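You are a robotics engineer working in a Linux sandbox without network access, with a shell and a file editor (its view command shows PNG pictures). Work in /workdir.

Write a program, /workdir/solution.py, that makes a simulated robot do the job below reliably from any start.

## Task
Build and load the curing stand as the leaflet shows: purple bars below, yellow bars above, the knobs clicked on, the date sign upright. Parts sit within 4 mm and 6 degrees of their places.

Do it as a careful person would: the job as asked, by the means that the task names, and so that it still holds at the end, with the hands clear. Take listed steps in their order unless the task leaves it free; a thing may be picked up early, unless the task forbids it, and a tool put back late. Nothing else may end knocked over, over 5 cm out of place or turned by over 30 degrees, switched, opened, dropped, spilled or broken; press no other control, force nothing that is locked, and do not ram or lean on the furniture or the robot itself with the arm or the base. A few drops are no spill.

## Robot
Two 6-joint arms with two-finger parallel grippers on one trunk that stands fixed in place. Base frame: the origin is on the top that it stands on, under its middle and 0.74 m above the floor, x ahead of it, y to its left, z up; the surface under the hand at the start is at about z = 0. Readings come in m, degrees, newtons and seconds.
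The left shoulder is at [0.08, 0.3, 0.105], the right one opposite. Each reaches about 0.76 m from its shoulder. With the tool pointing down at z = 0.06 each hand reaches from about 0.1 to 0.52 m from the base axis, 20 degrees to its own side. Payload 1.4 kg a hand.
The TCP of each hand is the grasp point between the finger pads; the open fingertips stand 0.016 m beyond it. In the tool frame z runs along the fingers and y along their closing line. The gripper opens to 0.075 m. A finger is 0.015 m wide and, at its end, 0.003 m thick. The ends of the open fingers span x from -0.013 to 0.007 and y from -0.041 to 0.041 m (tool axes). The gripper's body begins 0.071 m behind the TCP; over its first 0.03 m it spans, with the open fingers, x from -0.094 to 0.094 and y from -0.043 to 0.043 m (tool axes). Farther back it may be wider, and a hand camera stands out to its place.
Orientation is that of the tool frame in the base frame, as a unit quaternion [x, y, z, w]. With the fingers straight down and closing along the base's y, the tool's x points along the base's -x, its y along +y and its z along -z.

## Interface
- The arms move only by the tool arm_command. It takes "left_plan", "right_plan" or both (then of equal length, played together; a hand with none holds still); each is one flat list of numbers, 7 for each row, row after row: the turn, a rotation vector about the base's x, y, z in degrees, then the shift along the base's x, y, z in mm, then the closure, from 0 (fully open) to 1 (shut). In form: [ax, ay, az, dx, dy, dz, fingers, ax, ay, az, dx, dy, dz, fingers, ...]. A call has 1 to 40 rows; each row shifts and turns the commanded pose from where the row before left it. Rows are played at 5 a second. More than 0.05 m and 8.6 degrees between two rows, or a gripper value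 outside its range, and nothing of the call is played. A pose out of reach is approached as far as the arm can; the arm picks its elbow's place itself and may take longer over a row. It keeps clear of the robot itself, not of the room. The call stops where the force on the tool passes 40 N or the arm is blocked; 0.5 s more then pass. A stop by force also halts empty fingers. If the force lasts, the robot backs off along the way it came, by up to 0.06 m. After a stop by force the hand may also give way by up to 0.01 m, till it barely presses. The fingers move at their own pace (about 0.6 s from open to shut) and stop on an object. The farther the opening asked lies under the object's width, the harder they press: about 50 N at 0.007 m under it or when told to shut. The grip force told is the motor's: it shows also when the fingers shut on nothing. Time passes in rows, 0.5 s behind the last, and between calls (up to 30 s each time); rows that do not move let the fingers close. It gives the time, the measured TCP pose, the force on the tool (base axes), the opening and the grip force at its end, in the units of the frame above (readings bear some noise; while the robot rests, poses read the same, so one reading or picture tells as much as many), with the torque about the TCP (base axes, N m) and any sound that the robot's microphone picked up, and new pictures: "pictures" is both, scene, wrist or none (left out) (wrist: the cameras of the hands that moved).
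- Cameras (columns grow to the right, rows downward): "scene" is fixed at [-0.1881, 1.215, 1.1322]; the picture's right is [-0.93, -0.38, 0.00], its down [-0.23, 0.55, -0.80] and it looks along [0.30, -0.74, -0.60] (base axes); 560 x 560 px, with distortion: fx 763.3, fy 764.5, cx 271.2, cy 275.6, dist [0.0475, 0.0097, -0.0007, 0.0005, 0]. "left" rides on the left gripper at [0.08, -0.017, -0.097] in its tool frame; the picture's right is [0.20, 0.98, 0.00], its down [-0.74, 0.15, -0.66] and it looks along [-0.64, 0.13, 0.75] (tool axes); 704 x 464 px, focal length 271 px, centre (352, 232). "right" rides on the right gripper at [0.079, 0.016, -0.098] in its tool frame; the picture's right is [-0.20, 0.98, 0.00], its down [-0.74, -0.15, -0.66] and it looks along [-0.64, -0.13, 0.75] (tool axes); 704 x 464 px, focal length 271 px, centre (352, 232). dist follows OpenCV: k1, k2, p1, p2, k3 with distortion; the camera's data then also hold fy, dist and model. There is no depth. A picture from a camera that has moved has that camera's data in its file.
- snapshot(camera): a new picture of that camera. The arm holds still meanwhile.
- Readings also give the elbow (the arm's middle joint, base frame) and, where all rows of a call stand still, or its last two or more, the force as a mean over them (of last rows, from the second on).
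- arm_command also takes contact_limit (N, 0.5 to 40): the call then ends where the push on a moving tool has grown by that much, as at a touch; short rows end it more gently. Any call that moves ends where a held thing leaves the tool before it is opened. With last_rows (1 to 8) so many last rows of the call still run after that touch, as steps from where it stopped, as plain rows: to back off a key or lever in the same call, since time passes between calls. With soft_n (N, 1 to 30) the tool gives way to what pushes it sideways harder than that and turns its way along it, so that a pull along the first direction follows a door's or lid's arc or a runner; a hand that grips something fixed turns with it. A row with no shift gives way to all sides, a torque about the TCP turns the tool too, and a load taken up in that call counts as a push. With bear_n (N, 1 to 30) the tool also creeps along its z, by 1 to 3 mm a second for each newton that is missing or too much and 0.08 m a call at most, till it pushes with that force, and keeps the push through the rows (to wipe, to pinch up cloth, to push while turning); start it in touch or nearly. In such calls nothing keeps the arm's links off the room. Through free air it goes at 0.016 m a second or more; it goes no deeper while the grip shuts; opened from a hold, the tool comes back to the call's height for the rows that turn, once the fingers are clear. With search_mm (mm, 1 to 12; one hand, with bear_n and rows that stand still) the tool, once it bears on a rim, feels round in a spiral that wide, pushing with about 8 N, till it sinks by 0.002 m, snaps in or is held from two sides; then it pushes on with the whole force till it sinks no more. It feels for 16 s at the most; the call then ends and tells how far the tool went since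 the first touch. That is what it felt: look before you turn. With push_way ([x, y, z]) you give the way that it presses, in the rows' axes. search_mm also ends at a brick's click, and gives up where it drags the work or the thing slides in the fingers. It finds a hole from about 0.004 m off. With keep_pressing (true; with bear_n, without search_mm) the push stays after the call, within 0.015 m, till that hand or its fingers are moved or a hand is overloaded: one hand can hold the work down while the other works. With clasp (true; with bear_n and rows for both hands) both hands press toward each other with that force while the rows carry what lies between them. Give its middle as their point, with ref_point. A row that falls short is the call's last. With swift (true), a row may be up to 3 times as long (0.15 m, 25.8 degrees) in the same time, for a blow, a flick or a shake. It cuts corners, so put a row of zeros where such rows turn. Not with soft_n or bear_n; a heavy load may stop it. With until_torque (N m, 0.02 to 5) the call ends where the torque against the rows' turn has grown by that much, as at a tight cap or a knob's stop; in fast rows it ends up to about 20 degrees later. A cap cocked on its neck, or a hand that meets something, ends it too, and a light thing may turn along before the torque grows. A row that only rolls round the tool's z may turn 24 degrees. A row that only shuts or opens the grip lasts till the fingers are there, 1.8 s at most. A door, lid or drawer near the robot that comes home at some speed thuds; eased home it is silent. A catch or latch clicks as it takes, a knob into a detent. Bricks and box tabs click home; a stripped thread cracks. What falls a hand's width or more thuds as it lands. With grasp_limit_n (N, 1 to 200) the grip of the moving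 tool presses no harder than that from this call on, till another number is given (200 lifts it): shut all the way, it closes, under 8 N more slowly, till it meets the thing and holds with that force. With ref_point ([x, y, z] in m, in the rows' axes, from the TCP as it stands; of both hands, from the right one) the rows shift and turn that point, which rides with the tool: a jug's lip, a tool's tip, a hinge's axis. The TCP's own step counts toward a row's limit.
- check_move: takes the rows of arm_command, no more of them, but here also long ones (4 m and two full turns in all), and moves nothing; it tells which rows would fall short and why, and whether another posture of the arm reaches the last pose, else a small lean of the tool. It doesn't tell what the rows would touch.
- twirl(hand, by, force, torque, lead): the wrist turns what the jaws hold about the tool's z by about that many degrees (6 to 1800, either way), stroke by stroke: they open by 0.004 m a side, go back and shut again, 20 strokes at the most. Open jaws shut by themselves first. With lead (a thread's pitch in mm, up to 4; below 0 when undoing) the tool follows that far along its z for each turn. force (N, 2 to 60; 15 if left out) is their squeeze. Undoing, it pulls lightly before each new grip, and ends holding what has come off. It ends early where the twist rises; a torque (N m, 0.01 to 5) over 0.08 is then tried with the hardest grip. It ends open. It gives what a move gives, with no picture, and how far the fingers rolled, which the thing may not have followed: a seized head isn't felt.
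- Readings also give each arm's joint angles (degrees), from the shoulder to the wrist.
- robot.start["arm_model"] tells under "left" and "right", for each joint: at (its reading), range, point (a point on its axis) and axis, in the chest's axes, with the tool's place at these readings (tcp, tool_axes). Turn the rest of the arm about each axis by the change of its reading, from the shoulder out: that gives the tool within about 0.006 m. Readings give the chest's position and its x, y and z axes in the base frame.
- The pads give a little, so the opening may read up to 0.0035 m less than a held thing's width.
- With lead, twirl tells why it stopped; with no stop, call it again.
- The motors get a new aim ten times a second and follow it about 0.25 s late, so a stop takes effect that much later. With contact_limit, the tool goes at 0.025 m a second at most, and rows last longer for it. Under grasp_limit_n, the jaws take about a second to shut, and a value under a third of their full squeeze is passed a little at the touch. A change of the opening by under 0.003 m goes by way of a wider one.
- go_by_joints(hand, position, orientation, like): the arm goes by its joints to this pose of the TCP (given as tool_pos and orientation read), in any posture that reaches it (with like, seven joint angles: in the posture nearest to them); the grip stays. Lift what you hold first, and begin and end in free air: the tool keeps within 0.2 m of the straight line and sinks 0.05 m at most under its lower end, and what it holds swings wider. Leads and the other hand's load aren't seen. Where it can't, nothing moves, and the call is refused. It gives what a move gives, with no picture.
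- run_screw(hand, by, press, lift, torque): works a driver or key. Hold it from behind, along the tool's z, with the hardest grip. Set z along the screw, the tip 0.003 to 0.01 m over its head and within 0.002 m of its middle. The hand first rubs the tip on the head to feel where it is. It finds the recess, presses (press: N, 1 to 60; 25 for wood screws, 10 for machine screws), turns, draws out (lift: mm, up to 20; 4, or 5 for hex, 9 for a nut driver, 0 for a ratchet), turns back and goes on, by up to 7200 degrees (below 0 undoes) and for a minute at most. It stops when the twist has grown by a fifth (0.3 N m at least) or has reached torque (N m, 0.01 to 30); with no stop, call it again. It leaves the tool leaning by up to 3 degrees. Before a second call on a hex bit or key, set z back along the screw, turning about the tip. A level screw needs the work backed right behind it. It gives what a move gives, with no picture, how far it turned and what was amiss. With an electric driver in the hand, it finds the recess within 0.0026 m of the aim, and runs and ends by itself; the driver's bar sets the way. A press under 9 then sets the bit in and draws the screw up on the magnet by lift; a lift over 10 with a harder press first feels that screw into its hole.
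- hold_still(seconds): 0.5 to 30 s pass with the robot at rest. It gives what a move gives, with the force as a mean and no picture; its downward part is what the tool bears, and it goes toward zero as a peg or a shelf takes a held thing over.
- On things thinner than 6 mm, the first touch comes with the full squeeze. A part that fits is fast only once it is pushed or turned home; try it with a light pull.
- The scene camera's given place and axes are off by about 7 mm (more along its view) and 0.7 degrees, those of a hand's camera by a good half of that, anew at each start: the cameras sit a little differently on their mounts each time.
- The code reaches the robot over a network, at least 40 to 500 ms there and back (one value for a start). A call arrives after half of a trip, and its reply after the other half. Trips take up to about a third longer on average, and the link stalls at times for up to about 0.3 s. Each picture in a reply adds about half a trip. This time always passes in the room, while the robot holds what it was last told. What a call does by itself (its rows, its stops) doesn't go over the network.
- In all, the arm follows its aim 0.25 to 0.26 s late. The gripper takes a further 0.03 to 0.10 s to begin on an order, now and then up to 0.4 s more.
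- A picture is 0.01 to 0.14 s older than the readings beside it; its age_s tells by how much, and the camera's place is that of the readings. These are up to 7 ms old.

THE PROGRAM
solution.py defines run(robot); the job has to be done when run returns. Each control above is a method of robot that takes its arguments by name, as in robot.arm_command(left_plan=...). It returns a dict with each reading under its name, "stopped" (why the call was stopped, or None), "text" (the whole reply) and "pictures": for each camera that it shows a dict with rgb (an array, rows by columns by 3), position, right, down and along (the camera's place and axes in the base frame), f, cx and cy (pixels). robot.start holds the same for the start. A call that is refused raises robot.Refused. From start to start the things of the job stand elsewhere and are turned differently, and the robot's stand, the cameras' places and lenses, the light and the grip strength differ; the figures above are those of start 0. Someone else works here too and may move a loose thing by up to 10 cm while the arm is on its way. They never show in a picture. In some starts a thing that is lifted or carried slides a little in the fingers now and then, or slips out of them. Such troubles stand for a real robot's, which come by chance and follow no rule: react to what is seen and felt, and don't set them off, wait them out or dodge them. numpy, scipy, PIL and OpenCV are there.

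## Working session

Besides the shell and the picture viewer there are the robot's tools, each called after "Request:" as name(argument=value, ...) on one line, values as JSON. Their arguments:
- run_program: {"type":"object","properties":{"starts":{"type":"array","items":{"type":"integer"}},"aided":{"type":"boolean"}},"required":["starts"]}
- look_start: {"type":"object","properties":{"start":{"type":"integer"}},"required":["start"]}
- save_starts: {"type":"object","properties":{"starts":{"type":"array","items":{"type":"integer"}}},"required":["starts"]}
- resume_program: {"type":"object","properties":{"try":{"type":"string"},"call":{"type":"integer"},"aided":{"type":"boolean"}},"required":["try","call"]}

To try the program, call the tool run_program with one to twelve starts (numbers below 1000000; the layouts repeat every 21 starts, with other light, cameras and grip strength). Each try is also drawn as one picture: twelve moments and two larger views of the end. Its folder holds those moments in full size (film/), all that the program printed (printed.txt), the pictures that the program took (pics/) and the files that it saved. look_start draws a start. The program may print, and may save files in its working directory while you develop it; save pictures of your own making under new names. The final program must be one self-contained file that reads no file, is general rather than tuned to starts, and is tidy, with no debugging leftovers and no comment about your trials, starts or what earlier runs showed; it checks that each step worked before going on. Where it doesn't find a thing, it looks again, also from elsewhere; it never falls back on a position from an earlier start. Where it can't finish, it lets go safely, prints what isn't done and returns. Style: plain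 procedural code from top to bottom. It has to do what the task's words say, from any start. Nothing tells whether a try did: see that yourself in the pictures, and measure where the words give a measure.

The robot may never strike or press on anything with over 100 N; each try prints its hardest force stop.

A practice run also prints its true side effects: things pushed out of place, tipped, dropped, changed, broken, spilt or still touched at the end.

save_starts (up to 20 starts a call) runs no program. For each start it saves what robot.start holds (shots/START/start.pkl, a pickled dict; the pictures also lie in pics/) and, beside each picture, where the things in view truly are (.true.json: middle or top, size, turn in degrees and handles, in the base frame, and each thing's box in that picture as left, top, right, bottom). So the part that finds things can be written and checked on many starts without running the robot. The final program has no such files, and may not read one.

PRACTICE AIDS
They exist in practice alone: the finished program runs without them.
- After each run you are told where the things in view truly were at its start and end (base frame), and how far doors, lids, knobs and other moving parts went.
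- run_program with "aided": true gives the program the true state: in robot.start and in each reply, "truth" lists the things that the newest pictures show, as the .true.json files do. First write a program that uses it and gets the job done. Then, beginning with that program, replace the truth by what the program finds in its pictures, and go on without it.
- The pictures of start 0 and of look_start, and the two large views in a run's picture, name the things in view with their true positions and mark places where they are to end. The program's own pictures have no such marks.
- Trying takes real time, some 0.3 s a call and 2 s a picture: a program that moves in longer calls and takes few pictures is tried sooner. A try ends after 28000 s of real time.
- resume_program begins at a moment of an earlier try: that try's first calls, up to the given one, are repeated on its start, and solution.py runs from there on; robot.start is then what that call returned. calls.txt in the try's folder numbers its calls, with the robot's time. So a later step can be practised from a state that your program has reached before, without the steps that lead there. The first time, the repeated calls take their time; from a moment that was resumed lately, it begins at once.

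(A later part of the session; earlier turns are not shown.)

```bash
cd /workdir; cat src/s7_move.py src/s8_survey.py
```

```text
from s6_plan import *


# ---------------------------------------------------------------- moving

STIFFNESS = np.radians([80, 80, 80, 10, 10, 10])  # N m for each degree between a joint and its aim
# Friction holds each joint short of its aim; a dying wobble of the aim lets the joints settle on it.
SWAY = np.array([1, -1, 1, 1, 1, 1])
WOBBLE = np.outer([0.9, -0.9, 0.9, -0.9, 0.8, -0.8, 0.7, -0.7, 0.6, -0.6, 0.5, -0.5, 0.4, -0.4, 0.3, -0.3, 0], SWAY)


def note(reply):
    for hand, arm in ARMS.items():
        arm.update(read=told_joints(reply, hand), width=reply[hand + "_gripper_width"])
        arm["heard"] = arm.get("heard", "") + str(reply.get("heard") or "")
    return reply


def take_stock(reply, hand):
    """Takes the hand's pose in this reply for its commanded pose."""
    note(reply)
    ARMS[hand].update(command=told_tool(reply, hand), aim=told_joints(reply, hand), droop=np.zeros(6))


def joints_now(hand):
    return true_joints(hand, ARMS[hand]["read"])


def tool_now(hand):
    return tool_of(hand, joints_now(hand))


def send(robot, hand, aims, opening=None, picture=False):
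    """Plays a row for each of these joint readings, with the jaws told to take that opening."""
    arm, aims, rows = ARMS[hand], np.array(aims), []
    if np.isnan(aims).any():
        raise RuntimeError("a pose is out of reach")
    arm.update(aim=aims[-1], opening=arm["opening"] if opening is None else opening)
    stretch = np.minimum(7.2 * np.exp((34.6 - aims[:, 2]) / 9), 10)  # a nearly straight arm falls short
    for pose in tool_of(hand, aims + np.outer(stretch, [0, 0.55, -1, 0.55, 0, 0]), told=True):
        step = step_between(arm["command"], pose)
        count = 1 + int(max(np.linalg.norm(step[:3]) / np.radians(8), np.linalg.norm(step[3:]) / 0.045))
        rows += [[*np.degrees(step[:3] / count), *(1000 * step[3:] / count), 1 - arm["opening"] / OPEN]] * count
        arm["command"] = pose
    for first in range(0, len(rows), 40):
        plan = {hand + "_plan": np.ravel(rows[first:first + 40]).tolist()}
        reply = note(robot.arm_command(**plan, pictures="wrist" if picture else "none"))
        if reply["stopped"]:
            take_stock(reply, hand)
            raise RuntimeError(f"the {hand} arm was stopped: {reply['stopped']}")
    return reply


def paced(hand, path, speed=1.0):
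    """Aims along a path of true joint angles, slow at both ends."""
    if np.isnan(path).any():
        raise RuntimeError("a pose is out of reach")
    path = np.vstack([ARMS[hand]["aim"], read_joints(hand, path[1:])])
    tools = tool_of(hand, path, told=True)
    steps = np.array([step_between(A, B) for A, B in zip(tools, tools[1:])])
    cost = np.maximum(np.linalg.norm(steps[:, :3], axis=1) / np.radians(5), np.linalg.norm(steps[:, 3:], axis=1) / 0.028)
    along = np.r_[0, np.cumsum(cost + 1e-6)] / speed
    marks = along[-1] * (1 - np.cos(np.linspace(0, np.pi, int(1.55 * along[-1]) + 3)[1:])) / 2
    return np.array([np.interp(marks, along, column) for column in path.T]).T


def slide(robot, hand, goal):
    """Moves the tool slowly and straight to the goal."""
    start = tool_now(hand)
    step = step_between(start, goal)
    line = joints_of(hand, np.array([moved(start, share * step) for share in np.linspace(0, 1, 6)]))
    send(robot, hand, paced(hand, line + ARMS[hand]["droop"], 0.4))


def travel(robot, hand, goal, opening=None, load=None):
    """Takes the arm, and the load in its hand, round the things to these true joint angles."""
    if np.isnan(goal).any():
        raise RuntimeError("a pose is out of reach")
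    path = find_path(hand, joints_now(hand), goal, max(ARMS[hand]["width"], opening or 0), obstacles(hand, load), load)
    if path is None:
        raise RuntimeError(f"the {hand} arm finds no way")
    ARMS[hand]["droop"] = np.zeros(6)
    send(robot, hand, paced(hand, path), opening)


def settle(robot, hand, goal, within=0.0009):
    """Brings the tool onto a goal that is close by, and learns how far the arm droops there."""
    arm, wanted = ARMS[hand], read_joints(hand, joints_of(hand, goal))
    for _ in range(4):
        send(robot, hand, wanted + arm["droop"] + WOBBLE)
        miss = step_between(tool_now(hand), goal)
        if np.linalg.norm(miss[3:]) < within:
            break
        arm["droop"] = np.clip(arm["droop"] + 0.65 * np.clip(wanted - arm["read"], -1.5, 1.5), -3, 3)
    dbg('  settle', _, miss[3:] * 1e3, np.degrees(miss[:3]), 'droop', arm['droop'], 'q', arm['read'].round())


def ease(robot, hand, goal, pace=0.002, circle=0.0, force=0.0):
    """Goes straight to the goal, wobbling and circling, and there pushes down with that force; gives the height left."""
    start = tool_now(hand)
    step = step_between(start, goal)
    count = 3 + int(np.linalg.norm(step[3:]) / pace)
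    rows = np.arange(1, count + 8)
    poses = [moved(start, min(k / count, 1) * step + size * np.r_[0, 0, 5 * np.sin(0.6 * k), np.cos(k), np.sin(k), 0])
             for k, size in zip(rows, circle * ramp(rows, 0, 3) * ramp(rows, count + 4, count))]
    q = joints_of(hand, np.array(poses))
    sink = (goal[Z, 3] - tool_of(hand, q[-1] + 0.01 * np.eye(6))[:, Z, 3]) / np.radians(0.01)
    aims = read_joints(hand, q) + ARMS[hand]["droop"] + np.outer(ramp(rows, count - 1, count + 5), force * sink / STIFFNESS)
    reply = send(robot, hand, aims + np.outer(0.6 * (-1) ** rows * (rows < rows[-1]), SWAY))
    dbg('  ease', force, circle * 1e3, step_between(goal, tool_now(hand))[3:] * 1e3, np.degrees(step_between(goal, tool_now(hand))[:3]), 'F', np.array(reply[hand + '_ft_force']), reply.get('heard', ''))
    return tool_now(hand)[Z, 3] - goal[Z, 3]


def relax(robot, hand):
    """Takes the push off by aiming at where the arm is."""
    aim, read = ARMS[hand]["aim"], ARMS[hand]["read"]
    send(robot, hand, np.linspace(aim, read, 3 + int(np.abs(aim - read).max() / 3))[1:])


def set_jaws(robot, hand, opening):
    send(robot, hand, [ARMS[hand]["aim"]] * 3, opening)


def look(robot, hand):
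    return make_view(send(robot, hand, [ARMS[hand]["aim"]], picture=True), hand)


def park(robot, hand):
    if np.abs(ARMS[hand]["aim"] - PARKED).max() > 3:
        travel(robot, hand, true_joints(hand, PARKED))
from s7_move import *


# ---------------------------------------------------------------- the survey

# Joint readings from which a hand camera overlooks its side of the table, and the jaws' opening for each.
SURVEY = [([-19, -26, 81, 80, 120, -73], OPEN), ([-27, -7, 105, 74, 132, -101], 0), ([-98, -20, 86, 73, 84, 97], 0),
          ([-88, -13, 110, 77, 56, 104], 0), ([-18, -10, 97, 77, 55, 104], 0), ([12, -2, 100, 78, 57, 94], 0),
          ([45, -15, 97, 76, 90, 0], OPEN), ([55, -12, 100, 76, 118, -95], 0)]
LAID_OUT = {"purple": 4, "base": 1, "deck": 1, "full rack": 1, "yellow": 4, "knob": 4, "holder": 1}
WANTED = {"base": 1, "deck": 1, "purple": 4, "yellow": 4, "knob": 4, "holder": 1, "sign": 1, "post": 4, "rack": 1}
SURE = 0.62  # the least agreement with which a thing counts as found


def swing_to(robot, hand, read, opening=None):
    """Moves high over the table, straight to these joint readings."""
    send(robot, hand, paced(hand, densify(hand, [joints_now(hand), true_joints(hand, np.array(read, float))])), opening)


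def raise_hands(robot):
    """Draws both hands straight up from between the things and parks them."""
    for hand, arm in ARMS.items():
        take_stock(robot.start, hand)
        arm.update(opening=OPEN, load=None, mount=inv(arm["command"]) @ told_camera(robot.start["pictures"][hand]))
    for hand, arm in ARMS.items():
        start = arm["command"]
        x, y, _ = start[:3, 3] - FOOT[hand][:3, 3]
        outward = turn(Z, np.degrees(np.arctan2(y, x)))
        poses = [shift(*start[:2, 3], z) @ outward @ turn(Y, -lean) @ inv(outward) @ DOWN for z, lean in ((0.15, 6), (0.18, 13), (0.21, 20))]
        send(robot, hand, paced(hand, true_joints(hand, joints_of(hand, np.array([start] + poses), told=True)), 0.6))
        swing_to(robot, hand, PARKED)


def survey(robot):
    """Looks over the table with both hands, calibrates the arms on the pictures and finds all things."""
    views = []
    for hand in SIDE:
        for read, opening in SURVEY:
            swing_to(robot, hand, read, opening)
            views.append(look(robot, hand))
        swing_to(robot, hand, PARKED, OPEN)
        calibrate_mount(hand, views)
    for view in views:
        place_view(view)
    pairs = calibrate_by_features(views)
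    known = find(views, "leaflet", 2, [], where=leaflet_line(pairs))
    marks = []
    for kind, count in LAID_OUT.items():
        marks += [thing for thing in find(views, kind, count, known + marks) if thing["match"] > 0.45]
        if kind in ("deck", "yellow"):
            calibrate_by_things(views, marks, pairs)
            for thing in marks:
                fit(views, thing, spread(0.01, 2, 4, 0.01), marks)
    calibrate_by_things(views, marks, pairs)
    known += [dict(kind="trunk", T=np.eye(4))] + [dict(kind="pedestal", T=arm["foot"]) for arm in ARMS.values()]
    dbg('survey', ' '.join('%s %.2f' % (t['kind'], agreement(views, t, marks)[0]) for t in marks))
    THINGS[:] = known + [single for thing in marks if agreement(views, thing, marks)[0] > SURE - 0.07 for single in contents(thing)]
    CLUTTER[:] = map_clutter(views, THINGS)


def missing(kind):
    return WANTED[kind] - sum(thing["kind"] == kind for thing in THINGS)


def stand_parts():
    return [thing for thing in THINGS if thing["kind"] == "base" or "place" in thing]


def move_stand(change):
    for thing in stand_parts():
        thing["T"] = change @ thing["T"]


def find_stand(views):
    """Fits the stand with all that is built on it, and looks round for it if it has been moved."""
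    base, others = the("base"), without(*stand_parts())
    riders = [(thing["kind"], inv(base["T"]) @ thing["T"]) for thing in stand_parts() if thing is not base]
    tries = [refit(views, dict(base, riders=riders), spread(0.01, 1, 3, 0.01), others)]
    if tries[0]["match"] < SURE:
        near = np.linalg.norm(GROUND - base["T"][:3, 3], axis=-1) < 0.16
        for _, T in likely_poses(views, "base", np.eye(4), others, 5, near):
            tries += [refit(views, dict(base, T=T @ half, riders=riders), spread(0.01, 2, 5, 0.01), others) for half in HALF_TURNS]
    best = max(tries, key=lambda thing: thing["match"])
    dbg('  stand', '%.2f %.2f' % (tries[0]['match'], best['match']), step_between(base['T'], best['T'])[3:] * 1e3)
    if best["match"] > 0.5:
        move_stand(best["T"] @ inv(base["T"]))


def look_again(robot):
    """Looks over the table from other places, and finds again what is not where it was."""
    views = []
    for hand in SIDE:
        for read, _ in SURVEY:
            goal = true_joints(hand, read + RANDOM.uniform(-1, 1, 6) * [10, 4, 4, 5, 10, 10])
            if clearance(hand, goal, OPEN, obstacles(hand)) > 0.025:
                travel(robot, hand, goal, 0)
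                views.append(look(robot, hand))
        park(robot, hand)
    if not missing("base"):
        find_stand(views)
    for thing in [thing for thing in without(*stand_parts()) if thing["kind"] in WANTED]:
        seen = refit(views, thing, spread(0.3, 2, 2, 0.3), without(thing))
        if seen["match"] < SURE - 0.07:
            dbg('  gone', thing['kind'], thing['T'][:3, 3] * 1e3, '%.2f %d' % (seen['match'], seen['shown']))
        thing.update(T=seen["T"], gone=seen["match"] < SURE - 0.07)
    THINGS[:] = [thing for thing in THINGS if not thing.pop("gone", False)]
    for kind in WANTED:
        for thing in find(views, kind, missing(kind), THINGS, rests=3) if missing(kind) > 0 else ():
            dbg('  found', kind, thing['T'][:3, 3] * 1e3, thing['T'][:3, 2], '%.2f %d' % (thing['match'], thing['shown']))
            if thing["match"] > SURE:
                THINGS.extend(single for single in contents(thing) if missing(single["kind"]))
    CLUTTER[:] = map_clutter(views, THINGS)
```

```bash
cd /workdir; cat src/s9_work.py
```

```text
from s8_survey import *


# ---------------------------------------------------------------- taking and placing

CIRCLES = (0.002, 0.002, 0.003, 0.004, 0.003, 0.005)  # how widely each try feels round for the seat


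def see_stand(view, kind):
    """Fits the part of the stand that the next parts go on, and moves all that is built along with it."""
    anchor = the(kind)
    posts = [thing for thing in stand_parts() if thing["kind"] == "post" and kind == "base"]
    riders = [("post", inv(anchor["T"]) @ post["T"]) for post in posts]
    seen = refit([view], dict(anchor, riders=riders), spread(0.08, 0.3, 1.5, 0.6), without(anchor, *posts))
    dbg('  stand', kind, '%.2f %d' % (seen['match'], seen['shown']), step_between(anchor['T'], seen['T'])[3:] * 1e3, np.degrees(step_between(anchor['T'], seen['T'])[:3]), 'doubt', seen['doubt'][3:] * 1e3)
    if seen["match"] > 0.5:
        move_stand(seen["T"] @ inv(anchor["T"]))
    elif seen["shown"] > 80:
        raise RuntimeError("the stand is not where it was")


def holds(hand, width):
    return -0.0045 < ARMS[hand]["width"] - width < 0.002 and ARMS[hand]["width"] > 0.001


def see_load(view, thing):
    """Fits the held thing, which can only have slid or turned between the pads."""
    if not holds(view["hand"], thing["width"]):
        raise RuntimeError(f"the {thing['kind']} part has slipped")
    back = inv(view["tool"])
    others = [dict(other, T=back @ other["T"]) for other in without(thing)]
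    sigma = np.r_[np.radians([0.4, 2.5, 0.4]), 0.0025, 0.0005, 0.0025]
    held = refit([dict(view, tool=np.eye(4), C=back @ view["C"])], dict(thing, T=thing["grip"]), sigma, others)
    dbg('  load', '%.2f %d' % (held['match'], held['shown']), step_between(thing['grip'], held['T'])[3:] * 1e3, np.degrees(step_between(thing['grip'], held['T'])[:3]), 'doubt', held['doubt'][3:] * 1e3)
    if held["match"] > 0.35:
        thing["grip"] = held["T"]
    thing["T"] = view["tool"] @ thing["grip"]


def widest_opening(hand, tool, width):
    q = joints_of(hand, up(tool, np.array([0.004, 0.016, 0.03])))
    openings = np.minimum(width + np.array([0.06, 0.04, 0.03, 0.02, 0.014]), OPEN)
    return openings[np.argmax([min(clearance(hand, q, opening, obstacles(hand)).min(), 0.007) for opening in openings])]


def take(robot, move):
    """Looks at the thing from close by, grips it and lifts it. False if it has to be planned for anew."""
    hand, thing, tool = move["hand"], move["thing"], move["take"]
    kind = PARTS[thing["kind"]]
    width = kind["widths"][move["grip"]]
    travel(robot, hand, joints_of(hand, up(tool, kind["rise"])), widest_opening(hand, tool, width))
    view = look(robot, hand)
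    seen = refit([view], thing, spread(0.15, 2, 3, 0.4), without(thing))
    step = step_between(thing["T"], seen["T"])
    dbg('  target', 'open %.0f' % (ARMS[hand]['opening'] * 1e3), '%.2f %d' % (seen['match'], seen['shown']), step[3:] * 1e3, np.degrees(step[:3]), 'doubt', seen['doubt'][3:] * 1e3)
    dbg('  others', ' '.join('%s %.2f/%d' % (t['kind'], t['match'], t['shown']) for t in [refit([view], t, spread(0.15, 1, 2, 0.4), without(t)) for t in without(thing, *stand_parts()) if t['kind'] in WANTED and np.linalg.norm(t['T'][:2, 3] - thing['T'][:2, 3]) < 0.25] if t['shown'] > 10 and t['match'] < 0.6))
    if seen["match"] < 0.5:
        raise RuntimeError(f"the {thing['kind']} part is not where it was")
    tool, thing["T"] = seen["T"] @ inv(thing["T"]) @ tool, seen["T"]
    if np.linalg.norm(step[3:]) > 0.008 or np.linalg.norm(step[:3]) > np.radians(8):
        return False
    slide(robot, hand, up(tool, 0.004))
    settle(robot, hand, tool, 0.0012)
    set_jaws(robot, hand, 0)
    dbg('  shut', ARMS[hand]['width'], step_between(tool, tool_now(hand))[3:] * 1e3)
    if not holds(hand, width):
        raise RuntimeError(f"the grip on the {thing['kind']} part has failed")
    grip = shift(*(inv(tool_now(hand)) @ tool)[:3, 3] * [1, 0, 1]) @ inv(kind["grips"][move["grip"]])
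    thing.update(grip=grip, width=width, home=tool_now(hand) @ grip)
    ARMS[hand]["load"] = thing
    ease(robot, hand, up(tool, kind["entry"] + 0.008))
    slide(robot, hand, up(tool, kind["rise"]))
    return True


def line_up(robot, hand, anchor, seat):
    """Looks at the load and the stand, and gives the tool's pose at which the load is in its seat."""
    thing, view = ARMS[hand]["load"], look(robot, hand)
    see_load(view, thing)
    if anchor:
        see_stand(view, anchor)
    seat = the(anchor)["T"] @ seat if anchor else seat
    dbg('  miss', step_between(thing['T'], seat)[3:] * 1e3, np.degrees(step_between(thing['T'], seat)[:3]))
    return seat @ inv(thing["grip"])


def click_on(robot, hand, goal):
    """Presses the knob harder and harder until it is heard to snap."""
    for force in (8, 14, 22):
        if "snap" not in ARMS[hand]["heard"]:
            ease(robot, hand, goal, force=force)
    return "snap" in ARMS[hand]["heard"]


def seat_load(robot, hand, seat, depth, anchor=None):
    """Carries the load over its seat (a pose on the anchor, or on the table), and feels it in by that depth."""
    thing = ARMS[hand]["load"]
    rise = PARTS[thing["kind"]]["rise"]
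    travel(robot, hand, joints_of(hand, up((the(anchor)["T"] @ seat if anchor else seat) @ inv(thing["grip"]), rise)), load=thing)
    for circle in CIRCLES:
        goal = line_up(robot, hand, anchor, seat)
        slide(robot, hand, up(goal, depth + 0.008))
        settle(robot, hand, up(goal, depth + 0.005))
        goal = line_up(robot, hand, anchor, seat)
        if np.linalg.norm(step_between(tool_now(hand), goal)[3:5]) > 0.001:
            settle(robot, hand, up(goal, depth + 0.005))
        ARMS[hand]["heard"] = ""
        if ease(robot, hand, up(goal, max(depth - 0.0075, -0.001)), 0.00055, circle * (depth > 0)) < 0.0045:
            left = ease(robot, hand, goal, 0.0015, 0.001 * (depth > 0), 0 if thing["kind"] == "sign" else 3)
            if left < 0.006 and click_on(robot, hand, goal) if thing["kind"] == "knob" and anchor else left < 0.0035:
                return
        relax(robot, hand)
        slide(robot, hand, up(goal, min(depth + 0.02, rise)))
    raise RuntimeError(f"the {thing['kind']} part does not go in")


def let_go(robot, hand, rise):
    """Opens the jaws a little and draws the hand straight up."""
    arm = ARMS[hand]
    relax(robot, hand)
    if arm["load"]:
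        arm["load"]["T"] = tool_now(hand) @ arm["load"]["grip"]
    arm.update(load=None, droop=np.zeros(6))
    set_jaws(robot, hand, min(arm["width"] + 0.015, OPEN))
    slide(robot, hand, up(tool_now(hand), rise))


def check_place(robot, hand, thing):
    """Looks whether the thing that was let go sits in its place."""
    view = look(robot, hand)
    see_stand(view, "deck" if thing["kind"] == "deck" else PARTS[thing["kind"]]["anchor"])
    seen = refit([view], thing, spread(2, 1.5, 1.5, 1.5), without(thing))
    off = step_between(thing["T"], seen["T"])
    dbg('  check', '%.2f %d' % (seen['match'], seen['shown']), off[3:] * 1e3, np.degrees(off[:3]), 'doubt', seen['doubt'][3:] * 1e3, truth(thing))
    if thing["kind"] != "knob" and seen["shown"] > 15 and (seen["match"] < 0.4 or np.abs(off[3:]).max() > 0.0045 or np.abs(off[:3]).max() > np.radians(5)):
        del thing["place"]
        thing["T"] = seen["T"]
        raise RuntimeError(f"the {thing['kind']} part is not in its place")


def carry_out(robot, move):
    """Takes one part and sets it in its place, or on a spot of the table."""
    hand, thing = move["hand"], move["thing"]
    kind = PARTS[thing["kind"]]
    park(robot, "left" if hand == "right" else "right")
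    seat = move["put"] @ inv(kind["grips"][move["grip"]])
    if move["place"] is not None:
        seat = inv(the(kind["anchor"])["T"]) @ seat
    if thing["kind"] == "deck":  # once in the hand, it hides the posts
        travel(robot, hand, joints_of(hand, up(move["put"], kind["rise"])))
        see_stand(look(robot, hand), "base")
    if not take(robot, move):
        return
    if move["place"] is None:
        seat_load(robot, hand, seat, 0)
        let_go(robot, hand, kind["rise"])
        return
    seat_load(robot, hand, seat, kind["entry"] - kind["release"][Z, 3], kind["anchor"])
    let_go(robot, hand, kind["rise"])
    thing.update(T=place_pose(thing["kind"], move["place"]), place=move["place"])
    check_place(robot, hand, thing)


def clear_hands(robot):
    """Puts back what a hand still holds, and parks both hands."""
    for hand, arm in ARMS.items():
        if arm["load"] and holds(hand, arm["load"]["width"]):
            relax(robot, hand)
            slide(robot, hand, up(tool_now(hand), 0.025))
            seat_load(robot, hand, arm["load"]["home"], PARTS[arm["load"]["kind"]]["entry"] * (arm["load"]["kind"] in ("post", "sign")))
        if np.abs(arm["aim"] - PARKED).max() > 3:
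            let_go(robot, hand, 0.035)
            told = robot.hold_still(seconds=0.5)
            take_stock(robot.go_by_joints(hand=hand, position=told[hand + "_tool_pos"], orientation=told[hand + "_orientation"], like=told[hand + "_joint angles"]), hand)
            arm["command"] = told_tool(told, hand)
            park(robot, hand)


def go_on(robot):
    troubles, in_doubt = 0, any(map(missing, WANTED))
    for _ in range(60):
        kind = next((kind for kind in PARTS if free_places(kind)), None)
        if kind is None or troubles > 5:
            break
        checkpoint()
        try:
            if in_doubt:
                clear_hands(robot)
                look_again(robot)
                in_doubt = False
            move = plan_move(kind, min(troubles, 3))
            dbg(kind, move['hand'], 'grip', move['grip'], 'place', move['place'], '%.1f' % move['rating'], move['thing']['T'][:2, 3])
            carry_out(robot, move)
            troubles = 0 if "place" in move["thing"] else troubles
        except RuntimeError as trouble:
            print("Trouble:", trouble)
            troubles, in_doubt = troubles + 1, True
    checkpoint()
    for hand in SIDE:
        park(robot, hand)
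    print("Not done:", [kind for kind in PARTS if free_places(kind)])


def run(robot):
    raise_hands(robot)
    survey(robot)
    go_on(robot)
```

```bash
cd /workdir; cat src/s3_see.py src/s5_find.py
```

```text
from s2_shapes import *


# ---------------------------------------------------------------- pictures and edge fits

def ramp(x, start, end):
    return np.clip((x - start) / (end - start), 0, 1)


def project(view, points):
    c = (points - view["C"][:3, 3]) @ view["C"][:3, :3]
    return c[..., :2] / np.maximum(c[..., 2:], 1e-3) * view["f"] + view["centre"]


def in_frame(view, uv, border=0):
    return ((uv >= border) & (uv <= np.array(view["open"].shape[::-1]) - 1 - border)).all(-1)


def rays(view, uv):
    return unit(np.concatenate([(uv - view["centre"]) / view["f"], np.ones(uv.shape[:-1] + (1,))], -1)) @ view["C"][:3, :3].T


def silhouette(view, things, grow=0):
    mask = np.zeros(view["open"].shape, np.uint8)
    for thing in things:
        for corners in SHAPES[thing["kind"]]["solids"]:
            points = apply(thing["T"], corners)
            if ((points - view["C"][:3, 3]) @ view["C"][:3, 2]).min() > 0.005:
                cv2.fillConvexPoly(mask, cv2.convexHull(project(view, points).round().astype(np.int32)), 1)
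    return cv2.dilate(mask, np.ones((2 * grow + 1,) * 2, np.uint8)) > 0


def hand_parts(view):
    half = view["width"] / 2
    return [dict(kind=kind, T=view["tool"] @ shift(0, y, 0)) for kind, y in (("finger", half), ("thumb", -half), ("palm", 0))]


def place_view(view):
    """Works out where the hand and its camera were, by the present calibration."""
    view["tool"] = tool_of(view["hand"], true_joints(view["hand"], view["read"]))
    view["C"] = view["tool"] @ ARMS[view["hand"]]["mount"]


def make_view(reply, hand):
    """A hand's picture with the table's tint taken out, and how like each material its pixels are."""
    picture = reply["pictures"][hand]
    image = cv2.GaussianBlur(picture["rgb"].astype(np.float32), (0, 0), 0.6)
    view = dict(hand=hand, read=told_joints(reply, hand), width=reply[hand + "_gripper_width"],
                f=picture["f"], centre=np.array([picture["cx"], picture["cy"]]) - 0.5, open=image[..., 0] >= 0)
    place_view(view)
    view["open"] = ~silhouette(view, hand_parts(view), 7)
    way = rays(view, np.dstack(np.meshgrid(np.arange(image.shape[1]), np.arange(image.shape[0]))))
    ground = view["C"][:2, 3] + way[..., :2] * view["C"][2, 3] / np.maximum(-way[..., 2:], 1e-3)
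    soft = cv2.GaussianBlur(image, (0, 0), 0.7)
    log = np.log(soft + 8)
    warmth, green = log[..., 0] - log[..., 2], log[..., 1] - (log[..., 0] + log[..., 2]) / 2
    grey = view["open"] & (np.abs(warmth - 0.1) < 0.35) & (np.abs(green) < 0.07) & (soft[..., 1] > 35) & (soft.max(2) < 235)
    table = grey & (np.abs(ground - [0.27, 0.05]) < [0.27, 0.65]).all(-1)
    table = table if table.sum() > 500 else grey
    tint, level = np.ones(3, np.float32), 120.0
    if table.any():
        table &= warmth <= np.percentile(warmth[table], 60)
        tint, level = np.median(soft[table] / soft[table][:, 1:2], axis=0), float(np.median(soft[table][:, 1]))
    R, G, B = cv2.split(soft / tint)
    chroma, hue = (R - B) / (0.5 * level + 0.5 * R), (G - B) / np.maximum(R - B, 4)
    warm = ramp(chroma, 0.14, 0.30) * ramp(hue, 0.30, 0.42)
    purple = ramp((np.minimum(R, 0.55 * B + 0.45 * R) - G) / (R + 25), 0.01, 0.045) * ramp(chroma, 0.55, 0.4)
    red = ramp(chroma, 0.2, 0.45) * ramp(hue, 0.33, 0.22) * ramp((R - G) / (R + 10), 0.25, 0.4)
    view["image"] = image / tint
    dark = ramp(np.abs(chroma), 0.3, 0.14) * ramp(G / level, 0.75, 0.45)
    like = dict(warm=warm, purple=purple, red=red, yellow=warm * (0.5 + 0.5 * ramp(hue, 0.64, 0.74)),
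                dark=dark, paper=ramp(G / level, 0.8, 1.9))
    view["like"] = {material: (255 * values).astype(np.uint8) for material, values in like.items()}
    return view


def hidden(eye, points, thing, grow):
    """Which of the points lie behind the thing, grown by so much, as seen from the eye."""
    shape, back = SHAPES[thing["kind"]], inv(thing["T"])
    eye = back[:3, :3] @ eye + back[:3, 3]
    sight = apply(back, points) - eye
    toward = shape["middles"] - eye
    near = (toward**2).sum(1) - (unit(sight) @ toward.T) ** 2 < (np.linalg.norm(shape["halves"], axis=1) + 0.003) ** 2
    out = np.zeros(len(points), bool)
    for k in np.nonzero(near.any(0))[0]:
        faces, i = shape["planes"][k], np.nonzero(near[:, k] & ~out)[0]
        rate = sight[i] @ faces[:, :3].T
        t = (grow - faces[:, :3] @ eye - faces[:, 3]) / np.where(np.abs(rate) < 1e-12, 1e-12, rate)
        out[i] = np.where(rate < 0, t, 0).max(1) < np.where(rate >= 0, t, 1).min(1)
    return out


def seen_edges(view, thing, others):
    """The thing's edge points in the picture, their outward normals, and how a step shifts them."""
    shape, T, C = SHAPES[thing["kind"]], thing["T"], view["C"]
    facing = np.einsum("nkj,nj->nk", shape["normals"], (inv(T) @ C[:, 3])[:3] - shape["points"]) > 0
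    i = np.nonzero((facing[:, 0] != facing[:, 1]) | (shape["sharp"] & facing[:, 0]))[0]
    points = apply(T, shape["points"][i])
    ok = in_frame(view, project(view, points), 4) & ((points - C[:3, 3]) @ C[:3, 2] > 0.02)
    ok[ok] = ~hidden(C[:3, 3], points[ok], thing, -0.0002)
    for other in others:
        if other is not thing and ok.any():
            ok[ok] = ~hidden(C[:3, 3], points[ok], other, 0.0008)
    i, points = i[ok], points[ok]
    uv = project(view, points)
    along = unit(project(view, points + 1e-4 * shape["tangents"][i] @ T[:3, :3].T) - uv)
    normal = along[:, ::-1] * [-1, 1]
    outward = project(view, points + 1e-4 * shape["normals"][i].sum(1) @ T[:3, :3].T) - uv
    normal *= np.where((outward * normal).sum(1) < 0, -1, 1)[:, None]
    c = (points - C[:3, 3]) @ C[:3, :3]
    slide = np.c_[normal, -(normal * c[:, :2]).sum(1) / c[:, 2]] * (view["f"] / c[:, 2:]) @ C[:3, :3].T
    return dict(index=i, uv=uv, normal=normal, outline=facing[i, 0] != facing[i, 1],
                J=np.c_[np.cross(points - T[:3, 3], slide), slide])


def across(image, edges, reach):
    """The image's values along each edge point's normal, in steps of half a pixel."""
    steps = np.arange(-reach - 1, reach + 1.1, 0.5)[:, None]
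    normal, total = edges["normal"][:, None], 0
    for aside in (-1, 0, 1):
        xy = (edges["uv"][:, None] + steps * normal + aside * normal[..., ::-1] * [-1, 1]).astype(np.float32)
        total = total + cv2.remap(image, xy, None, cv2.INTER_CUBIC, borderMode=cv2.BORDER_REPLICATE) / 3
    return total


def edge_strength(view, edges, reach):
    colours = across(view["image"], edges, reach)
    return np.linalg.norm(colours[:, 2:] - colours[:, :-2], axis=2)[:, 1:-1]


def edge_offsets(view, edges, sigma):
    """How far along its normal the nearest strong edge lies from each point, and its weight."""
    reach = int(2.5 * sigma + 2)
    G = edge_strength(view, edges, reach)
    steps = np.arange(-reach + 0.5, reach, 0.5)
    peaks = (G[:, 1:-1] >= G[:, :-2]) & (G[:, 1:-1] > G[:, 2:])
    score = peaks * np.sqrt(G[:, 1:-1]) * np.exp(-0.5 * (steps / sigma) ** 2)
    n, j = np.arange(len(G)), score.argmax(1)
    before, top, after = G[n, j], G[n, j + 1], G[n, j + 2]
    offset = steps[j] + peaks[n, j] * 0.25 * (before - after) / np.minimum(before - 2 * top + after, -1e-6)
    return offset, peaks[n, j] * ramp(top, 2, 14) / (1 + (offset / (0.6 * sigma)) ** 2) ** 2


def likeness(view, kind):
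    return view["like"][MATERIAL.get(kind, "warm")] / np.float32(255)


def edges_in(views, thing, others):
    """For each view, the seen edges of the thing and of what rides on it (kinds and poses in its frame)."""
    group = [thing] + [dict(kind=kind, T=thing["T"] @ T) for kind, T in thing.get("riders", ())]
    for view in views:
        for member in group:
            if thing["kind"] == "jaws":
                edges = seen_edges(view, thing if view["width"] > 0.07 else dict(thing, kind="shut jaws"), [])
            else:
                edges = seen_edges(view, member, list(others) + group[1:] + group[:member is not thing] + hand_parts(view))
            if len(edges["uv"]) >= 5:
                yield view, dict(edges, kind=member["kind"], J=edges["J"] @ carried_to(member["T"][:3, 3] - thing["T"][:3, 3]))


def search_pose(views, thing, sigma, others):
    """Tries many poses round the thing's and keeps the one whose edges lie best on the pictures'."""
    tables, J = [], []
    for view, edges in edges_in(views, thing, others):
        strength = edge_strength(view, edges, 30)
        table = strength / (strength + 15) * np.where(edges["outline"], 1.0, 0.5)[:, None]
        if thing["kind"] != "jaws":
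            like = across(likeness(view, edges["kind"]), edges, 30)
            table += 0.7 * (like[:, :-4] - like[:, 4:]) * edges["outline"][:, None]
        tables.append(table.astype(np.float32))
        J.append(edges["J"] * sigma)
    if not tables:
        return
    some = slice(None, None, 1 + sum(map(len, J)) // 700)
    table, J = np.vstack(tables)[some], np.vstack(J)[some]
    best, size = np.zeros((1, 6)), np.sqrt((J**2).sum(1).mean())
    for scale in (1.3, 0.6, 0.3, 0.15, 0.07):
        blurred = cv2.GaussianBlur(table, (0, 1), max(1.0, 0.4 * scale * size))
        tries = np.vstack([best, best[RANDOM.integers(len(best), size=500)] + scale * RANDOM.normal(size=(500, 6))])
        columns = np.clip(np.rint(2 * tries @ J.T + 60), 0, 120).astype(int)
        score = 120 * blurred[np.arange(len(J)), columns].mean(1) - 0.5 * (tries**2).sum(1)
        best = tries[np.argsort(-score)[:5]]
    thing["T"] = moved(thing["T"], best[0] * sigma)


def edge_terms(view, edges, sigma):
    """Normal equations for the step that brings the edges onto the picture's."""
    offset, weight = edge_offsets(view, edges, sigma)
    weight = weight * min(1, 150 / len(weight)) / (0.6 * sigma) ** 2
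    return edges["J"].T @ (edges["J"] * weight[:, None]), edges["J"].T @ (weight * offset)


def agreement(views, thing, others):
    """How well the pictures bear out the thing's outline and colour (0 to 1), and how much of it they show."""
    marks = [np.zeros(0)]
    for view, edges in edges_in(views, thing, others):
        mark = ramp(edge_offsets(view, edges, 2.2)[1], 0.05, 0.4)
        if thing["kind"] != "jaws":
            mark = mark * ramp(across(likeness(view, edges["kind"]), edges, 3)[:, :6].max(1), 0.05, 0.4)
        marks.append(mark[edges["outline"]])
    marks = np.concatenate(marks)
    return marks.sum() / (len(marks) + 2), len(marks)


def fit(views, thing, sigma, others=(), search=True):
    """Moves the thing, by about sigma at most, onto its edges in the views; gives the agreement."""
    first = thing["T"]
    if search:
        search_pose(views, thing, sigma, others)
    for width in (2.0, 1.5, 1.0, 0.8):
        H, g = np.diag(1 / sigma**2), step_between(thing["T"], first) / sigma**2
        for view, edges in edges_in(views, thing, others):
            terms = edge_terms(view, edges, width)
            H, g = H + terms[0], g + terms[1]
        thing["T"] = moved(thing["T"], np.linalg.solve(H, g))
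    thing["doubt"] = np.sqrt(np.diag(np.linalg.inv(H)))
    thing["match"], thing["shown"] = agreement(views, thing, others)
    return thing["match"]


def refit(views, thing, sigma, others):
    """A fitted copy of the thing; a far-off pose is taken only where it matches clearly better than a close one."""
    close, far = dict(thing), dict(thing)
    return far if fit(views, far, 3 * sigma, others) > fit(views, close, sigma, others) + 0.08 else close
from s4_cal import *


# ---------------------------------------------------------------- finding things

CELL = 0.004
GROUND = np.stack(np.meshgrid(np.arange(-0.08, 0.68, CELL), np.arange(-1.0, 0.8, CELL), [0.0], indexing="ij"), -1)[:, :, 0]
STANDING = shift(0, 0, 0.0296)
# The ways in which a thing can rest on the table; the first is the one that it is laid out in.
BAR_RESTS = [STANDING, shift(0, 0, 0.0122) @ turn(X, 90), shift(0, 0, 0.0441) @ turn(Y, 90)]
RESTS = {"purple": BAR_RESTS, "yellow": BAR_RESTS, "leaflet": [turn(Y, 30)],
         "post": [shift(0, 0, 0.006), shift(-0.063, 0, 0.01) @ turn(Y, 90)]}
YAWS = {"base": np.arange(0, 360, 5), "post": np.arange(0, 360, 6), "knob": [0], "leaflet": [-3, 0, 3]}


def from_above(views, kind, heights, known):
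    """For each height, a map of how like the kind's material the spots look, where no known thing covers them."""
    total = np.zeros((len(heights),) + GROUND.shape[:2] + (2,), np.float32)
    for view in views:
        free = view["open"] & ~silhouette(view, known)
        layers = np.dstack([likeness(view, kind) * free, free]).astype(np.float32)
        for k, z in enumerate(heights):
            total[k] += cv2.remap(layers, project(view, GROUND + [0, 0, z]).astype(np.float32), None, cv2.INTER_LINEAR)
    return total[..., 0] / (total[..., 1] + 0.2)


def likely_poses(views, kind, rest, known, count, where):
    """The poses at which the thing's shape best fills a patch of its colour, with their scores."""
    corners = apply(rest, np.vstack(SHAPES[kind]["solids"]))
    heights = min(corners[:, Z].max(), 0.11) * np.array([0.15, 0.45, 0.62, 0.9])
    maps = from_above(views, kind, heights, known)
    steps = CELL * np.arange(-(n := int(np.linalg.norm(corners[:, :2], axis=1).max() / CELL) + 4), n + 1)
    patch = np.stack(np.meshgrid(steps, steps, heights, indexing="ij"), -1)
    gap = gaps(patch.reshape(-1, 3), dict(kind=kind, T=rest)).reshape(patch.shape[:3])
    inside, round_it = gap < 0, (gap > 0.003) & (gap < 0.013)
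    template = (inside / inside.sum() - 0.7 * round_it / round_it.sum()).astype(np.float32)
    yaws, scores = YAWS.get(kind, np.arange(0, 180, 6)), []
    for yaw in yaws:
        turned = cv2.warpAffine(template, cv2.getRotationMatrix2D((n, n), float(yaw), 1), template.shape[:2])
        scores.append(sum(cv2.filter2D(layer, -1, turned[..., k], borderType=cv2.BORDER_CONSTANT) for k, layer in enumerate(maps)))
    best = np.max(scores, 0) * where
    i, j = np.nonzero((best >= cv2.dilate(best, np.ones((7, 7)))) & (best > 0.08))
    order = np.argsort(-best[i, j])[:count]
    return [(best[i, j], shift(*GROUND[i, j]) @ turn(Z, yaws[np.argmax([s[i, j] for s in scores])]) @ rest) for i, j in zip(i[order], j[order])]


def overlap(thing, other):
    return (gaps(apply(thing["T"], SHAPES[thing["kind"]]["points"][::5] * 0.9), other) < 0).mean() > 0.05


def contents(thing):
    """The single things that a found thing consists of."""
    if thing["kind"] == "holder":
        return [thing, dict(kind="sign", T=thing["T"] @ shift(0, 0, 0.008))]
    if thing["kind"] == "full rack":
        return [dict(thing, kind="rack")] + [dict(kind="post", T=thing["T"] @ shift(x / 1000, 0, 0.006)) for x in RACK_HOLES]
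    return [thing]


def find(views, kind, count, known, rests=1, where=True):
    """Up to so many things of that kind that stand on the table besides the known ones."""
    found, tries = [], []
    for rest in RESTS.get(kind, [np.eye(4)])[:rests]:
        for score, T in likely_poses(views, kind, rest, known, count + 4, where):
            tries.append(dict(kind=kind, T=T, score=score))
            fit(views, tries[-1], spread(0.01, 2 if kind in ("base", "deck") else 6, 6, 0.01), known)
            if kind == "holder":
                tries[-1]["match"] = (tries[-1]["match"] + agreement(views, contents(tries[-1])[1], known + tries[-1:])[0]) / 2
    while len(found) < count and tries:
        best = max(tries, key=lambda thing: thing["score"] * thing["match"])
        found.append(best)
        tries = [thing for thing in tries if thing is not best and not overlap(thing, best)]
    for thing in found:
        fit(views, thing, spread(0.01, 3, 3, 0.01), known + found)
    return found


def leaflet_line(pairs):
    """The cells along the foot of the leaning leaflets, from the spots on them that two views show."""
    feet = [np.zeros(0)]
    for a, b, uv_a, uv_b in pairs:
        ray_a, ray_b, line = rays(a, uv_a), rays(b, uv_b), b["C"][:3, 3] - a["C"][:3, 3]
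        normal = np.cross(ray_a, ray_b)
        spots = a["C"][:3, 3] + ray_a * ((np.cross(line, ray_b) * normal).sum(1) / (normal**2).sum(1))[:, None]
        feet.append((spots @ [1, 0, -np.tan(np.radians(30))])[(spots[:, Z] > 0.03) & (spots[:, Z] < 0.3)])
    votes = (np.abs(np.concatenate(feet) - GROUND[:, :1, X]) < 0.008).sum(1) * (GROUND[:, 0, X] > 0.4)
    return np.abs(GROUND[..., X] - GROUND[votes.argmax(), 0, X]) < 0.015


def map_clutter(views, known):
    """For each cell, how far it is from the wooden things on the table that are no part of the job."""
    wood = from_above(views, "clutter", [0.02, 0.045], known).min(0) > 0.55
    for thing in known:
        wood[wood] = gaps(GROUND[wood] + [0, 0, 0.02], thing) > (0.1 if thing["kind"] == "leaflet" else 0.02)
    _, labels, stats, _ = cv2.connectedComponentsWithStats(wood.astype(np.uint8))
    wood &= stats[labels, cv2.CC_STAT_AREA] > 60
    return CELL * (cv2.distanceTransform((~wood).astype(np.uint8), cv2.DIST_L2, 5) - 1)
```

```bash
cd /workdir; cat dev/lg.py dev/ld.py dev/scenes.py dev/t_j.py; grep -v '^ *$' runs/012_start37/printed.txt | cut -c1-230 | tail -50; ls runs/012_start37 runs/012_start37/pics | head -80
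```

```text
from ld import *
from s6_plan import *
def runs(n): return sorted(glob.glob('/workdir/runs/%03d_*'%n))
def log(run):
    if isinstance(run,int): run=runs(run)[0]
    elif '/' not in run: run='/workdir/runs/'+run
    out={}
    with open(run+'/log.pk','rb') as f:
        while True:
            try: n,name,kw,r,state=pickle.load(f)
            except EOFError: break
            out[n]=(name,kw,r,state)
    return out
def view_at(L,n,hand=None):
    name,kw,r,state=L[n]; hand=hand or list(r['pictures'])[0]
    r=dict(r,pictures={k:dict(p,rgb=cv2.imdecode(p['rgb'],1)) for k,p in r['pictures'].items()})
    ARMS.update(state[0]); THINGS[:]=state[1]
    return make_view(r,hand)
def pics(L): return [n for n in L if L[n][2].get('pictures') and L[n][0]!='start']
def commands(L,h):
    T=told_tool(L[min(L)][2],h); out={}
    for n in L:
        for row in np.reshape(L[n][1].get(h+'_plan',[]),(-1,7)): T=moved(T,np.r_[np.radians(row[:3]),row[3:6]/1e3])
        out[n]=T
    return out
def torque(r,h):
    q=told_joints(r,h); A=tool_of(h,q,True); J=np.array([step_between(A,B) for B in tool_of(h,q+.01*np.eye(6),True)])/np.radians(.01)
    return J@np.r_[r[h+'_ft_torque'],r[h+'_ft_force']]
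import sys,pickle,glob; sys.path.insert(0,'/workdir/src')
import numpy as np
np.set_printoptions(precision=2,suppress=True,linewidth=200)
def replies(run):
    return [(h,r) for h,T,r,prev in pickle.load(open(f'/workdir/runs/{run}/log.pkl','rb')) if h in r.get('pictures',{})]
SURV=['006_start2']+sorted(f.split('/')[-1] for f in glob.glob('/workdir/runs/007_*') if glob.glob(f+'/log.pkl'))
import cv2
def init(R):
    import s1_arm as a, s4_cal as c
    c.CALIBRATION[:]=0
    for hand in a.SIDE:
        r=[r for h,r in R if h==hand][0]
        a.ARMS[hand]=dict(foot=a.FOOT[hand]@a.turn(1,-1),offsets=np.zeros(6),mount=a.inv(a.told_tool(r,hand))@a.told_camera(r['pictures'][hand]))
def draw(v,things,others=None,scale=2,crop=None,extra=()):
    import s3_see as s
    im=cv2.resize(np.clip(v['image'],0,255).astype(np.uint8)[:,:,::-1],None,fx=scale,fy=scale,interpolation=cv2.INTER_CUBIC); U=[]
    for t in things:
        uv=s.seen_edges(v,t,others if others is not None else list(things)+s.hand_parts(v))['uv']; U.append(uv)
        for p in uv: cv2.circle(im,tuple((((p+.5)*scale-.5)*16).astype(int)),10,(255,0,0) if t['kind'] not in('purple',) else (0,255,0),-1,cv2.LINE_AA,4)
    if isinstance(crop,str):
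        a=np.vstack(U); crop=np.r_[np.maximum(a.min(0)-14,0),a.max(0)+14] if len(a) else [0,0,50,50]
    if crop is not None:
        c=(np.array(crop)*scale).astype(int); im=im[c[1]:c[3],c[0]:c[2]]
    return im
def show(ims,cols=2,scale=1):
    from mont import mont
    mont(ims,'/workdir/tmp/m.png',cols,scale)
KIND={'curing stand base':'base','slatted deck':'deck','corner post':'post','new lavender soap bar':'purple','new calendula soap bar':'yellow','date sign':'sign','post knob':'knob'}
def truth_things(R):
    import s1_arm as a
    out={}
    for h,r in R:
        for t in r.get('truth') or []:
            k=KIND[t['name']]; c=t['centre']
            z={'purple':.03,'yellow':.03,'post':.006,'sign':.008}.get(k,0)
            out[(k,round(c[0],2),round(c[1],2))]=dict(kind=k,T=a.shift(c[0],c[1],z)@a.turn(2,t['yaw'])@a.shift(0,0.0145*(k=='base'),0))
    return list(out.values())

def save_cal(run,extra=None):
    import s1_arm as a
    pickle.dump((dict(a.ARMS),None,extra),open(f'/workdir/runs/{run}/cal.pkl','wb'))
def load_cal(run):
    import s1_arm as a
    arms,T,extra=pickle.load(open(f'/workdir/runs/{run}/cal.pkl','rb')); a.ARMS.update(arms)
    return extra
from top import *
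from s6_plan import *
import json
def truth_scene(n):
    out={}
    for f in glob.glob(f'/workdir/shots/{n}/pics/*.true.json'):
        for t in json.load(open(f))['things']:
            k=KIND[t['name']]; c=t['centre']; z={'purple':.0296,'yellow':.0296,'post':.006,'sign':.008}.get(k,0)
            out[(k,round(c[0],2),round(c[1],2))]=dict(kind=k,T=shift(c[0],c[1],z)@turn(2,t['yaw'])@shift(0,0.0145*(k=='base'),0))
    A=list(out.values()); of=lambda k:[t for t in A if t['kind']==k]
    for s in of('sign'): A.append(dict(kind='holder',T=s['T']@shift(0,0,-.008)))
    P=of('post')
    if len(P)==4:
        c=np.mean([t['T'][:3,3] for t in P],0); d=P[0]['T'][:3,3]-P[1]['T'][:3,3]; A.append(dict(kind='rack',T=shift(c[0],c[1],0)@turn(Z,np.degrees(np.arctan2(d[1],d[0])))))
    d=of('deck')[0]['T']; A.append(dict(kind='leaflet',T=shift(d[0,3]+.072,d[1,3]+.2,0)@turn(Y,30)))
    return A+[dict(kind='trunk',T=np.eye(4))]+[dict(kind='pedestal',T=FOOT[h]) for h in SIDE]
def set_scene(n):
    if isinstance(n,str): load_cal(n); A,C=pickle.load(open(f'../runs/{n}/scene.pkl','rb'))
    else:
        A,C=truth_scene(n),1
        for h in SIDE: ARMS[h].update(foot=FOOT[h]@turn(Y,-1),offsets=np.zeros(6))
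    for t in A:
        if t['kind']=='sign' and t['T'][0,1]<0: t['T']=t['T']@turn(Z,180)
    THINGS[:]=A; CLUTTER[:]=C
from scenes import *
import time,sys
MOUNT=shift(0.08,0,-0.097)
for n in (SURV+[6,7,9,10]+list(range(12,20)))[int(sys.argv[1])::2]:
    set_scene(n); t0=time.time(); msg=[]
    for h in SIDE: ARMS[h].setdefault('mount',MOUNT)
    for kind in PARTS:
        sc=[]
        for _ in range(8):
            if not free_places(kind): break
            try: m=plan_move(kind,0)
            except RuntimeError as e:
                loose=[t for t in THINGS if t['kind']==kind and 'place' not in t]; p=free_places(kind)[0]
                if loose: sc.append('X%s'%loose[0]['T'][:2,3]); loose[0].update(T=place_pose(kind,p),place=p)
                else: THINGS.append(dict(kind=kind,T=place_pose(kind,p),place=p))
                continue
            if m['place'] is None: sc.append('relay%s%.0f'%(m['thing']['T'][:2,3],m['rating'])); m['thing']['T']=m['put']@inv(PARTS[kind]['grips'][m['grip']])
            else:
                if m['rating']<11 or kind in('sign','deck'): sc.append('%s%d:%.1f'%(m['hand'][0],m['grip'],m['rating']))
                m['thing'].update(T=place_pose(kind,m['place']),place=m['place'])
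        if sc: msg.append(kind+' '+' '.join(sc))
    print(n,the('base')['T'][:2,3],'%.0fs'%(time.time()-t0),'; '.join(msg),flush=True)
[496]   shut 0.0245 [ 0.69 -0.38  0.75]
[497]   ease 0.0 0.0 [-1.17  3.93 -9.59] [ 2.08  0.17 -0.17] F [ 0.1 -1.  -1.3] 
[501]   load 0.90 85 [-2.19 -0.37  0.2 ] [-0.31 -0.78 -0.07] doubt [0.34 0.06 0.55]
[501]   stand deck 0.92 186 [ 1.52  0.73 -0.88] [-0.06 -0.06 -0.04] doubt [0.15 0.05 0.1 ]
[501]   miss [  1.92  -2.03 -47.76] [-1.15 -0.   -0.18]
[506]   settle 3 [-0.06  0.01  0.49] [-0.07 -0.3   0.17] droop [-0.03 -0.43 -0.08 -0.98  0.52 -0.13] q [ 56. -20. 117.  45. 127.  42.]
[507]   load 0.92 87 [ 0.29 -0.03 -0.12] [-0.03  0.27  0.03] doubt [0.32 0.06 0.48]
[507]   stand deck 0.94 276 [ 0.21  0.52 -0.1 ] [-0.07  0.06  0.09] doubt [0.13 0.06 0.06]
[507]   miss [  0.55   0.66 -10.33] [-0.19 -0.51  0.25]
[508]   ease 0.0 2.0 [1.01 0.04 2.56] [-0.22 -0.36  0.05] F [ 0.3  0.6 -1.2] 
[509]   ease 3 1.0 [ 0.46 -0.93  0.73] [-0.06 -0.12 -0.01] F [0.2 0.4 0.6] 
[513]   stand deck 0.90 122 [-0.56 -0.3  -0.43] [-0.04 -0.03 -0.13] doubt [0.12 0.06 0.09]
[513]   check 0.56 113 [ 0.66 -0.84  0.86] [0.23 0.02 0.24] doubt [0.29 0.03 0.15] TRUE bar [324. 110. 150.] yaw 179.0 tilt 0
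[513] sign left grip 5 place 0 13.9 [0.32 0.38]
[516]   target open 64 0.90 45 [-1.52 -0.03 -0.04] [ 0.02 -0.01  0.79] doubt [0.22 0.23 0.37]
[516]   others 
[519]   settle 1 [ 0.21  0.88 -0.41] [0.12 0.   0.05] droop [-0.03 -0.12  0.26 -0.14  0.08  0.  ] q [ -9.   7. 112.  57.  88. -63.]
[520]   shut 0.0028 [ 0.79 -0.57  0.4 ]
[521]   ease 0.0 0.0 [ 0.08 -0.31 -0.56] [-0.23  0.06  0.21] F [1.6 0.5 0.1] 
[525]   load 0.90 52 [-0.87 -0.58  0.52] [0.33 0.4  0.11] doubt [0.6  0.16 1.6 ]
[525]   stand base 0.78 277 [-1.47  0.16 -0.11] [-0.02 -0.03  0.18] doubt [0.11 0.15 0.29]
[525]   miss [ -1.6    2.65 -33.23] [ 0.42 -0.43 -0.21]
[528]   settle 1 [-0.16  0.07  0.08] [ 0.25 -0.08 -0.06] droop [ 0.02 -0.23  0.3  -0.2   0.05  0.06] q [ 63.   1. 114.  54.  99. -28.]
[529]   load 0.93 49 [-2.    0.65  1.7 ] [-0.37 -1.04 -0.03] doubt [0.63 0.15 1.63]
[529]   stand base 0.86 288 [0.47 0.11 0.15] [-0.01 -0.03  0.15] doubt [0.09 0.06 0.18]
[529]   miss [ -0.67   2.2  -10.82] [1.26 0.26 0.3 ]
[530]   settle 0 [ 0.1  -0.12  0.21] [ 0.01 -0.2   0.02] droop [ 0.02 -0.23  0.3  -0.2   0.05  0.06] q [ 63.   2. 113.  56.  99. -28.]
[531]   ease 0.0 2.0 [ 0.53 -1.16  0.33] [-0.33  0.03 -0.05] F [ 0.2 -0.1 -0.8] 
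[532]   ease 0 1.0 [ 0.52 -1.07  0.55] [-0.25  0.12 -0.04] F [-0.1  0.7  1. ] 
[536]   stand base 0.89 324 [-0.05  0.01 -0.07] [ 0.   -0.02  0.02] doubt [0.1  0.11 0.25]
[536]   check 0.06 38 [-1.61 -0.75 -0.38] [ 0.7  -1.55 -0.03] doubt [0.84 1.03 1.28] TRUE sign [213.  90.   2.] yaw -93.0 tilt 90
Trouble: the sign part is not in its place
[580]   stand 0.84 0.84 [ 0.66 -0.72  0.02]
[580]   gone sign [227.46  89.73   7.34] 0.07 156
[580]   found sign [ 21.03 321.87  -0.  ] [0. 0. 1.] 0.49 152
Trouble: no loose sign part is in sight
[617]   stand 0.84 0.84 [-0.43  0.13  0.02]
[617]   found sign [  1.77 -56.28  -0.  ] [-0. -0.  1.] 0.41 263
Trouble: no loose sign part is in sight
[654]   stand 0.84 0.84 [ 0.16 -0.21  0.03]
[654]   found sign [-39.35 277.01   0.  ] [ 0. -0.  1.] 0.39 109
Trouble: no loose sign part is in sight
[693]   stand 0.86 0.86 [-0.07  0.13  0.01]
[693]   found sign [ 196.08 -832.38   -0.  ] [-0.  0.  1.] 0.51 230
Trouble: no loose sign part is in sight
[733]   stand 0.86 0.86 [-0.09 -0.04  0.03]
[733]   found sign [279.68 229.54  -0.  ] [-0.  0.  1.] 0.31 366
Trouble: no loose sign part is in sight
Not done: ['sign']
                                                                                                                                                                                                                                      
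runs/012_start37:
calls.txt
cp314.pk
cp338.pk
cp361.pk
cp379.pk
cp414.pk
cp434.pk
cp460.pk
cp488.pk
cp513.pk
cp536.pk
cp580.pk
cp617.pk
cp654.pk
cp693.pk
cp733.pk
film
film.png
log.pk
pics
printed.txt
solution.py

runs/012_start37/pics:
371_left.json
371_left.png
375_left.json
375_left.png
383_left.json
383_left.png
386_left.json
386_left.png
397_left.json
397_left.png
400_left.json
400_left.png
408_left.json
408_left.png
411_left.json
411_left.png
421_left.json
421_left.png
423_left.json
423_left.png
430_left.json
430_left.png
434_left.json
434_left.png
440_left.json
440_left.png
442_left.json
442_left.png
449_left.json
449_left.png
456_left.json
456_left.png
464_left.json
464_left.png
470_left.json
470_left.png
476_left.json
476_left.png
479_left.json
479_left.png
487_left.json
487_left.png
491_left.json
491_left.png
497_left.json
497_left.png
500_right.json
500_right.png
511_right.json
511_right.png
517_right.json
517_right.png
524_right.json
524_right.png
528_right.json
```

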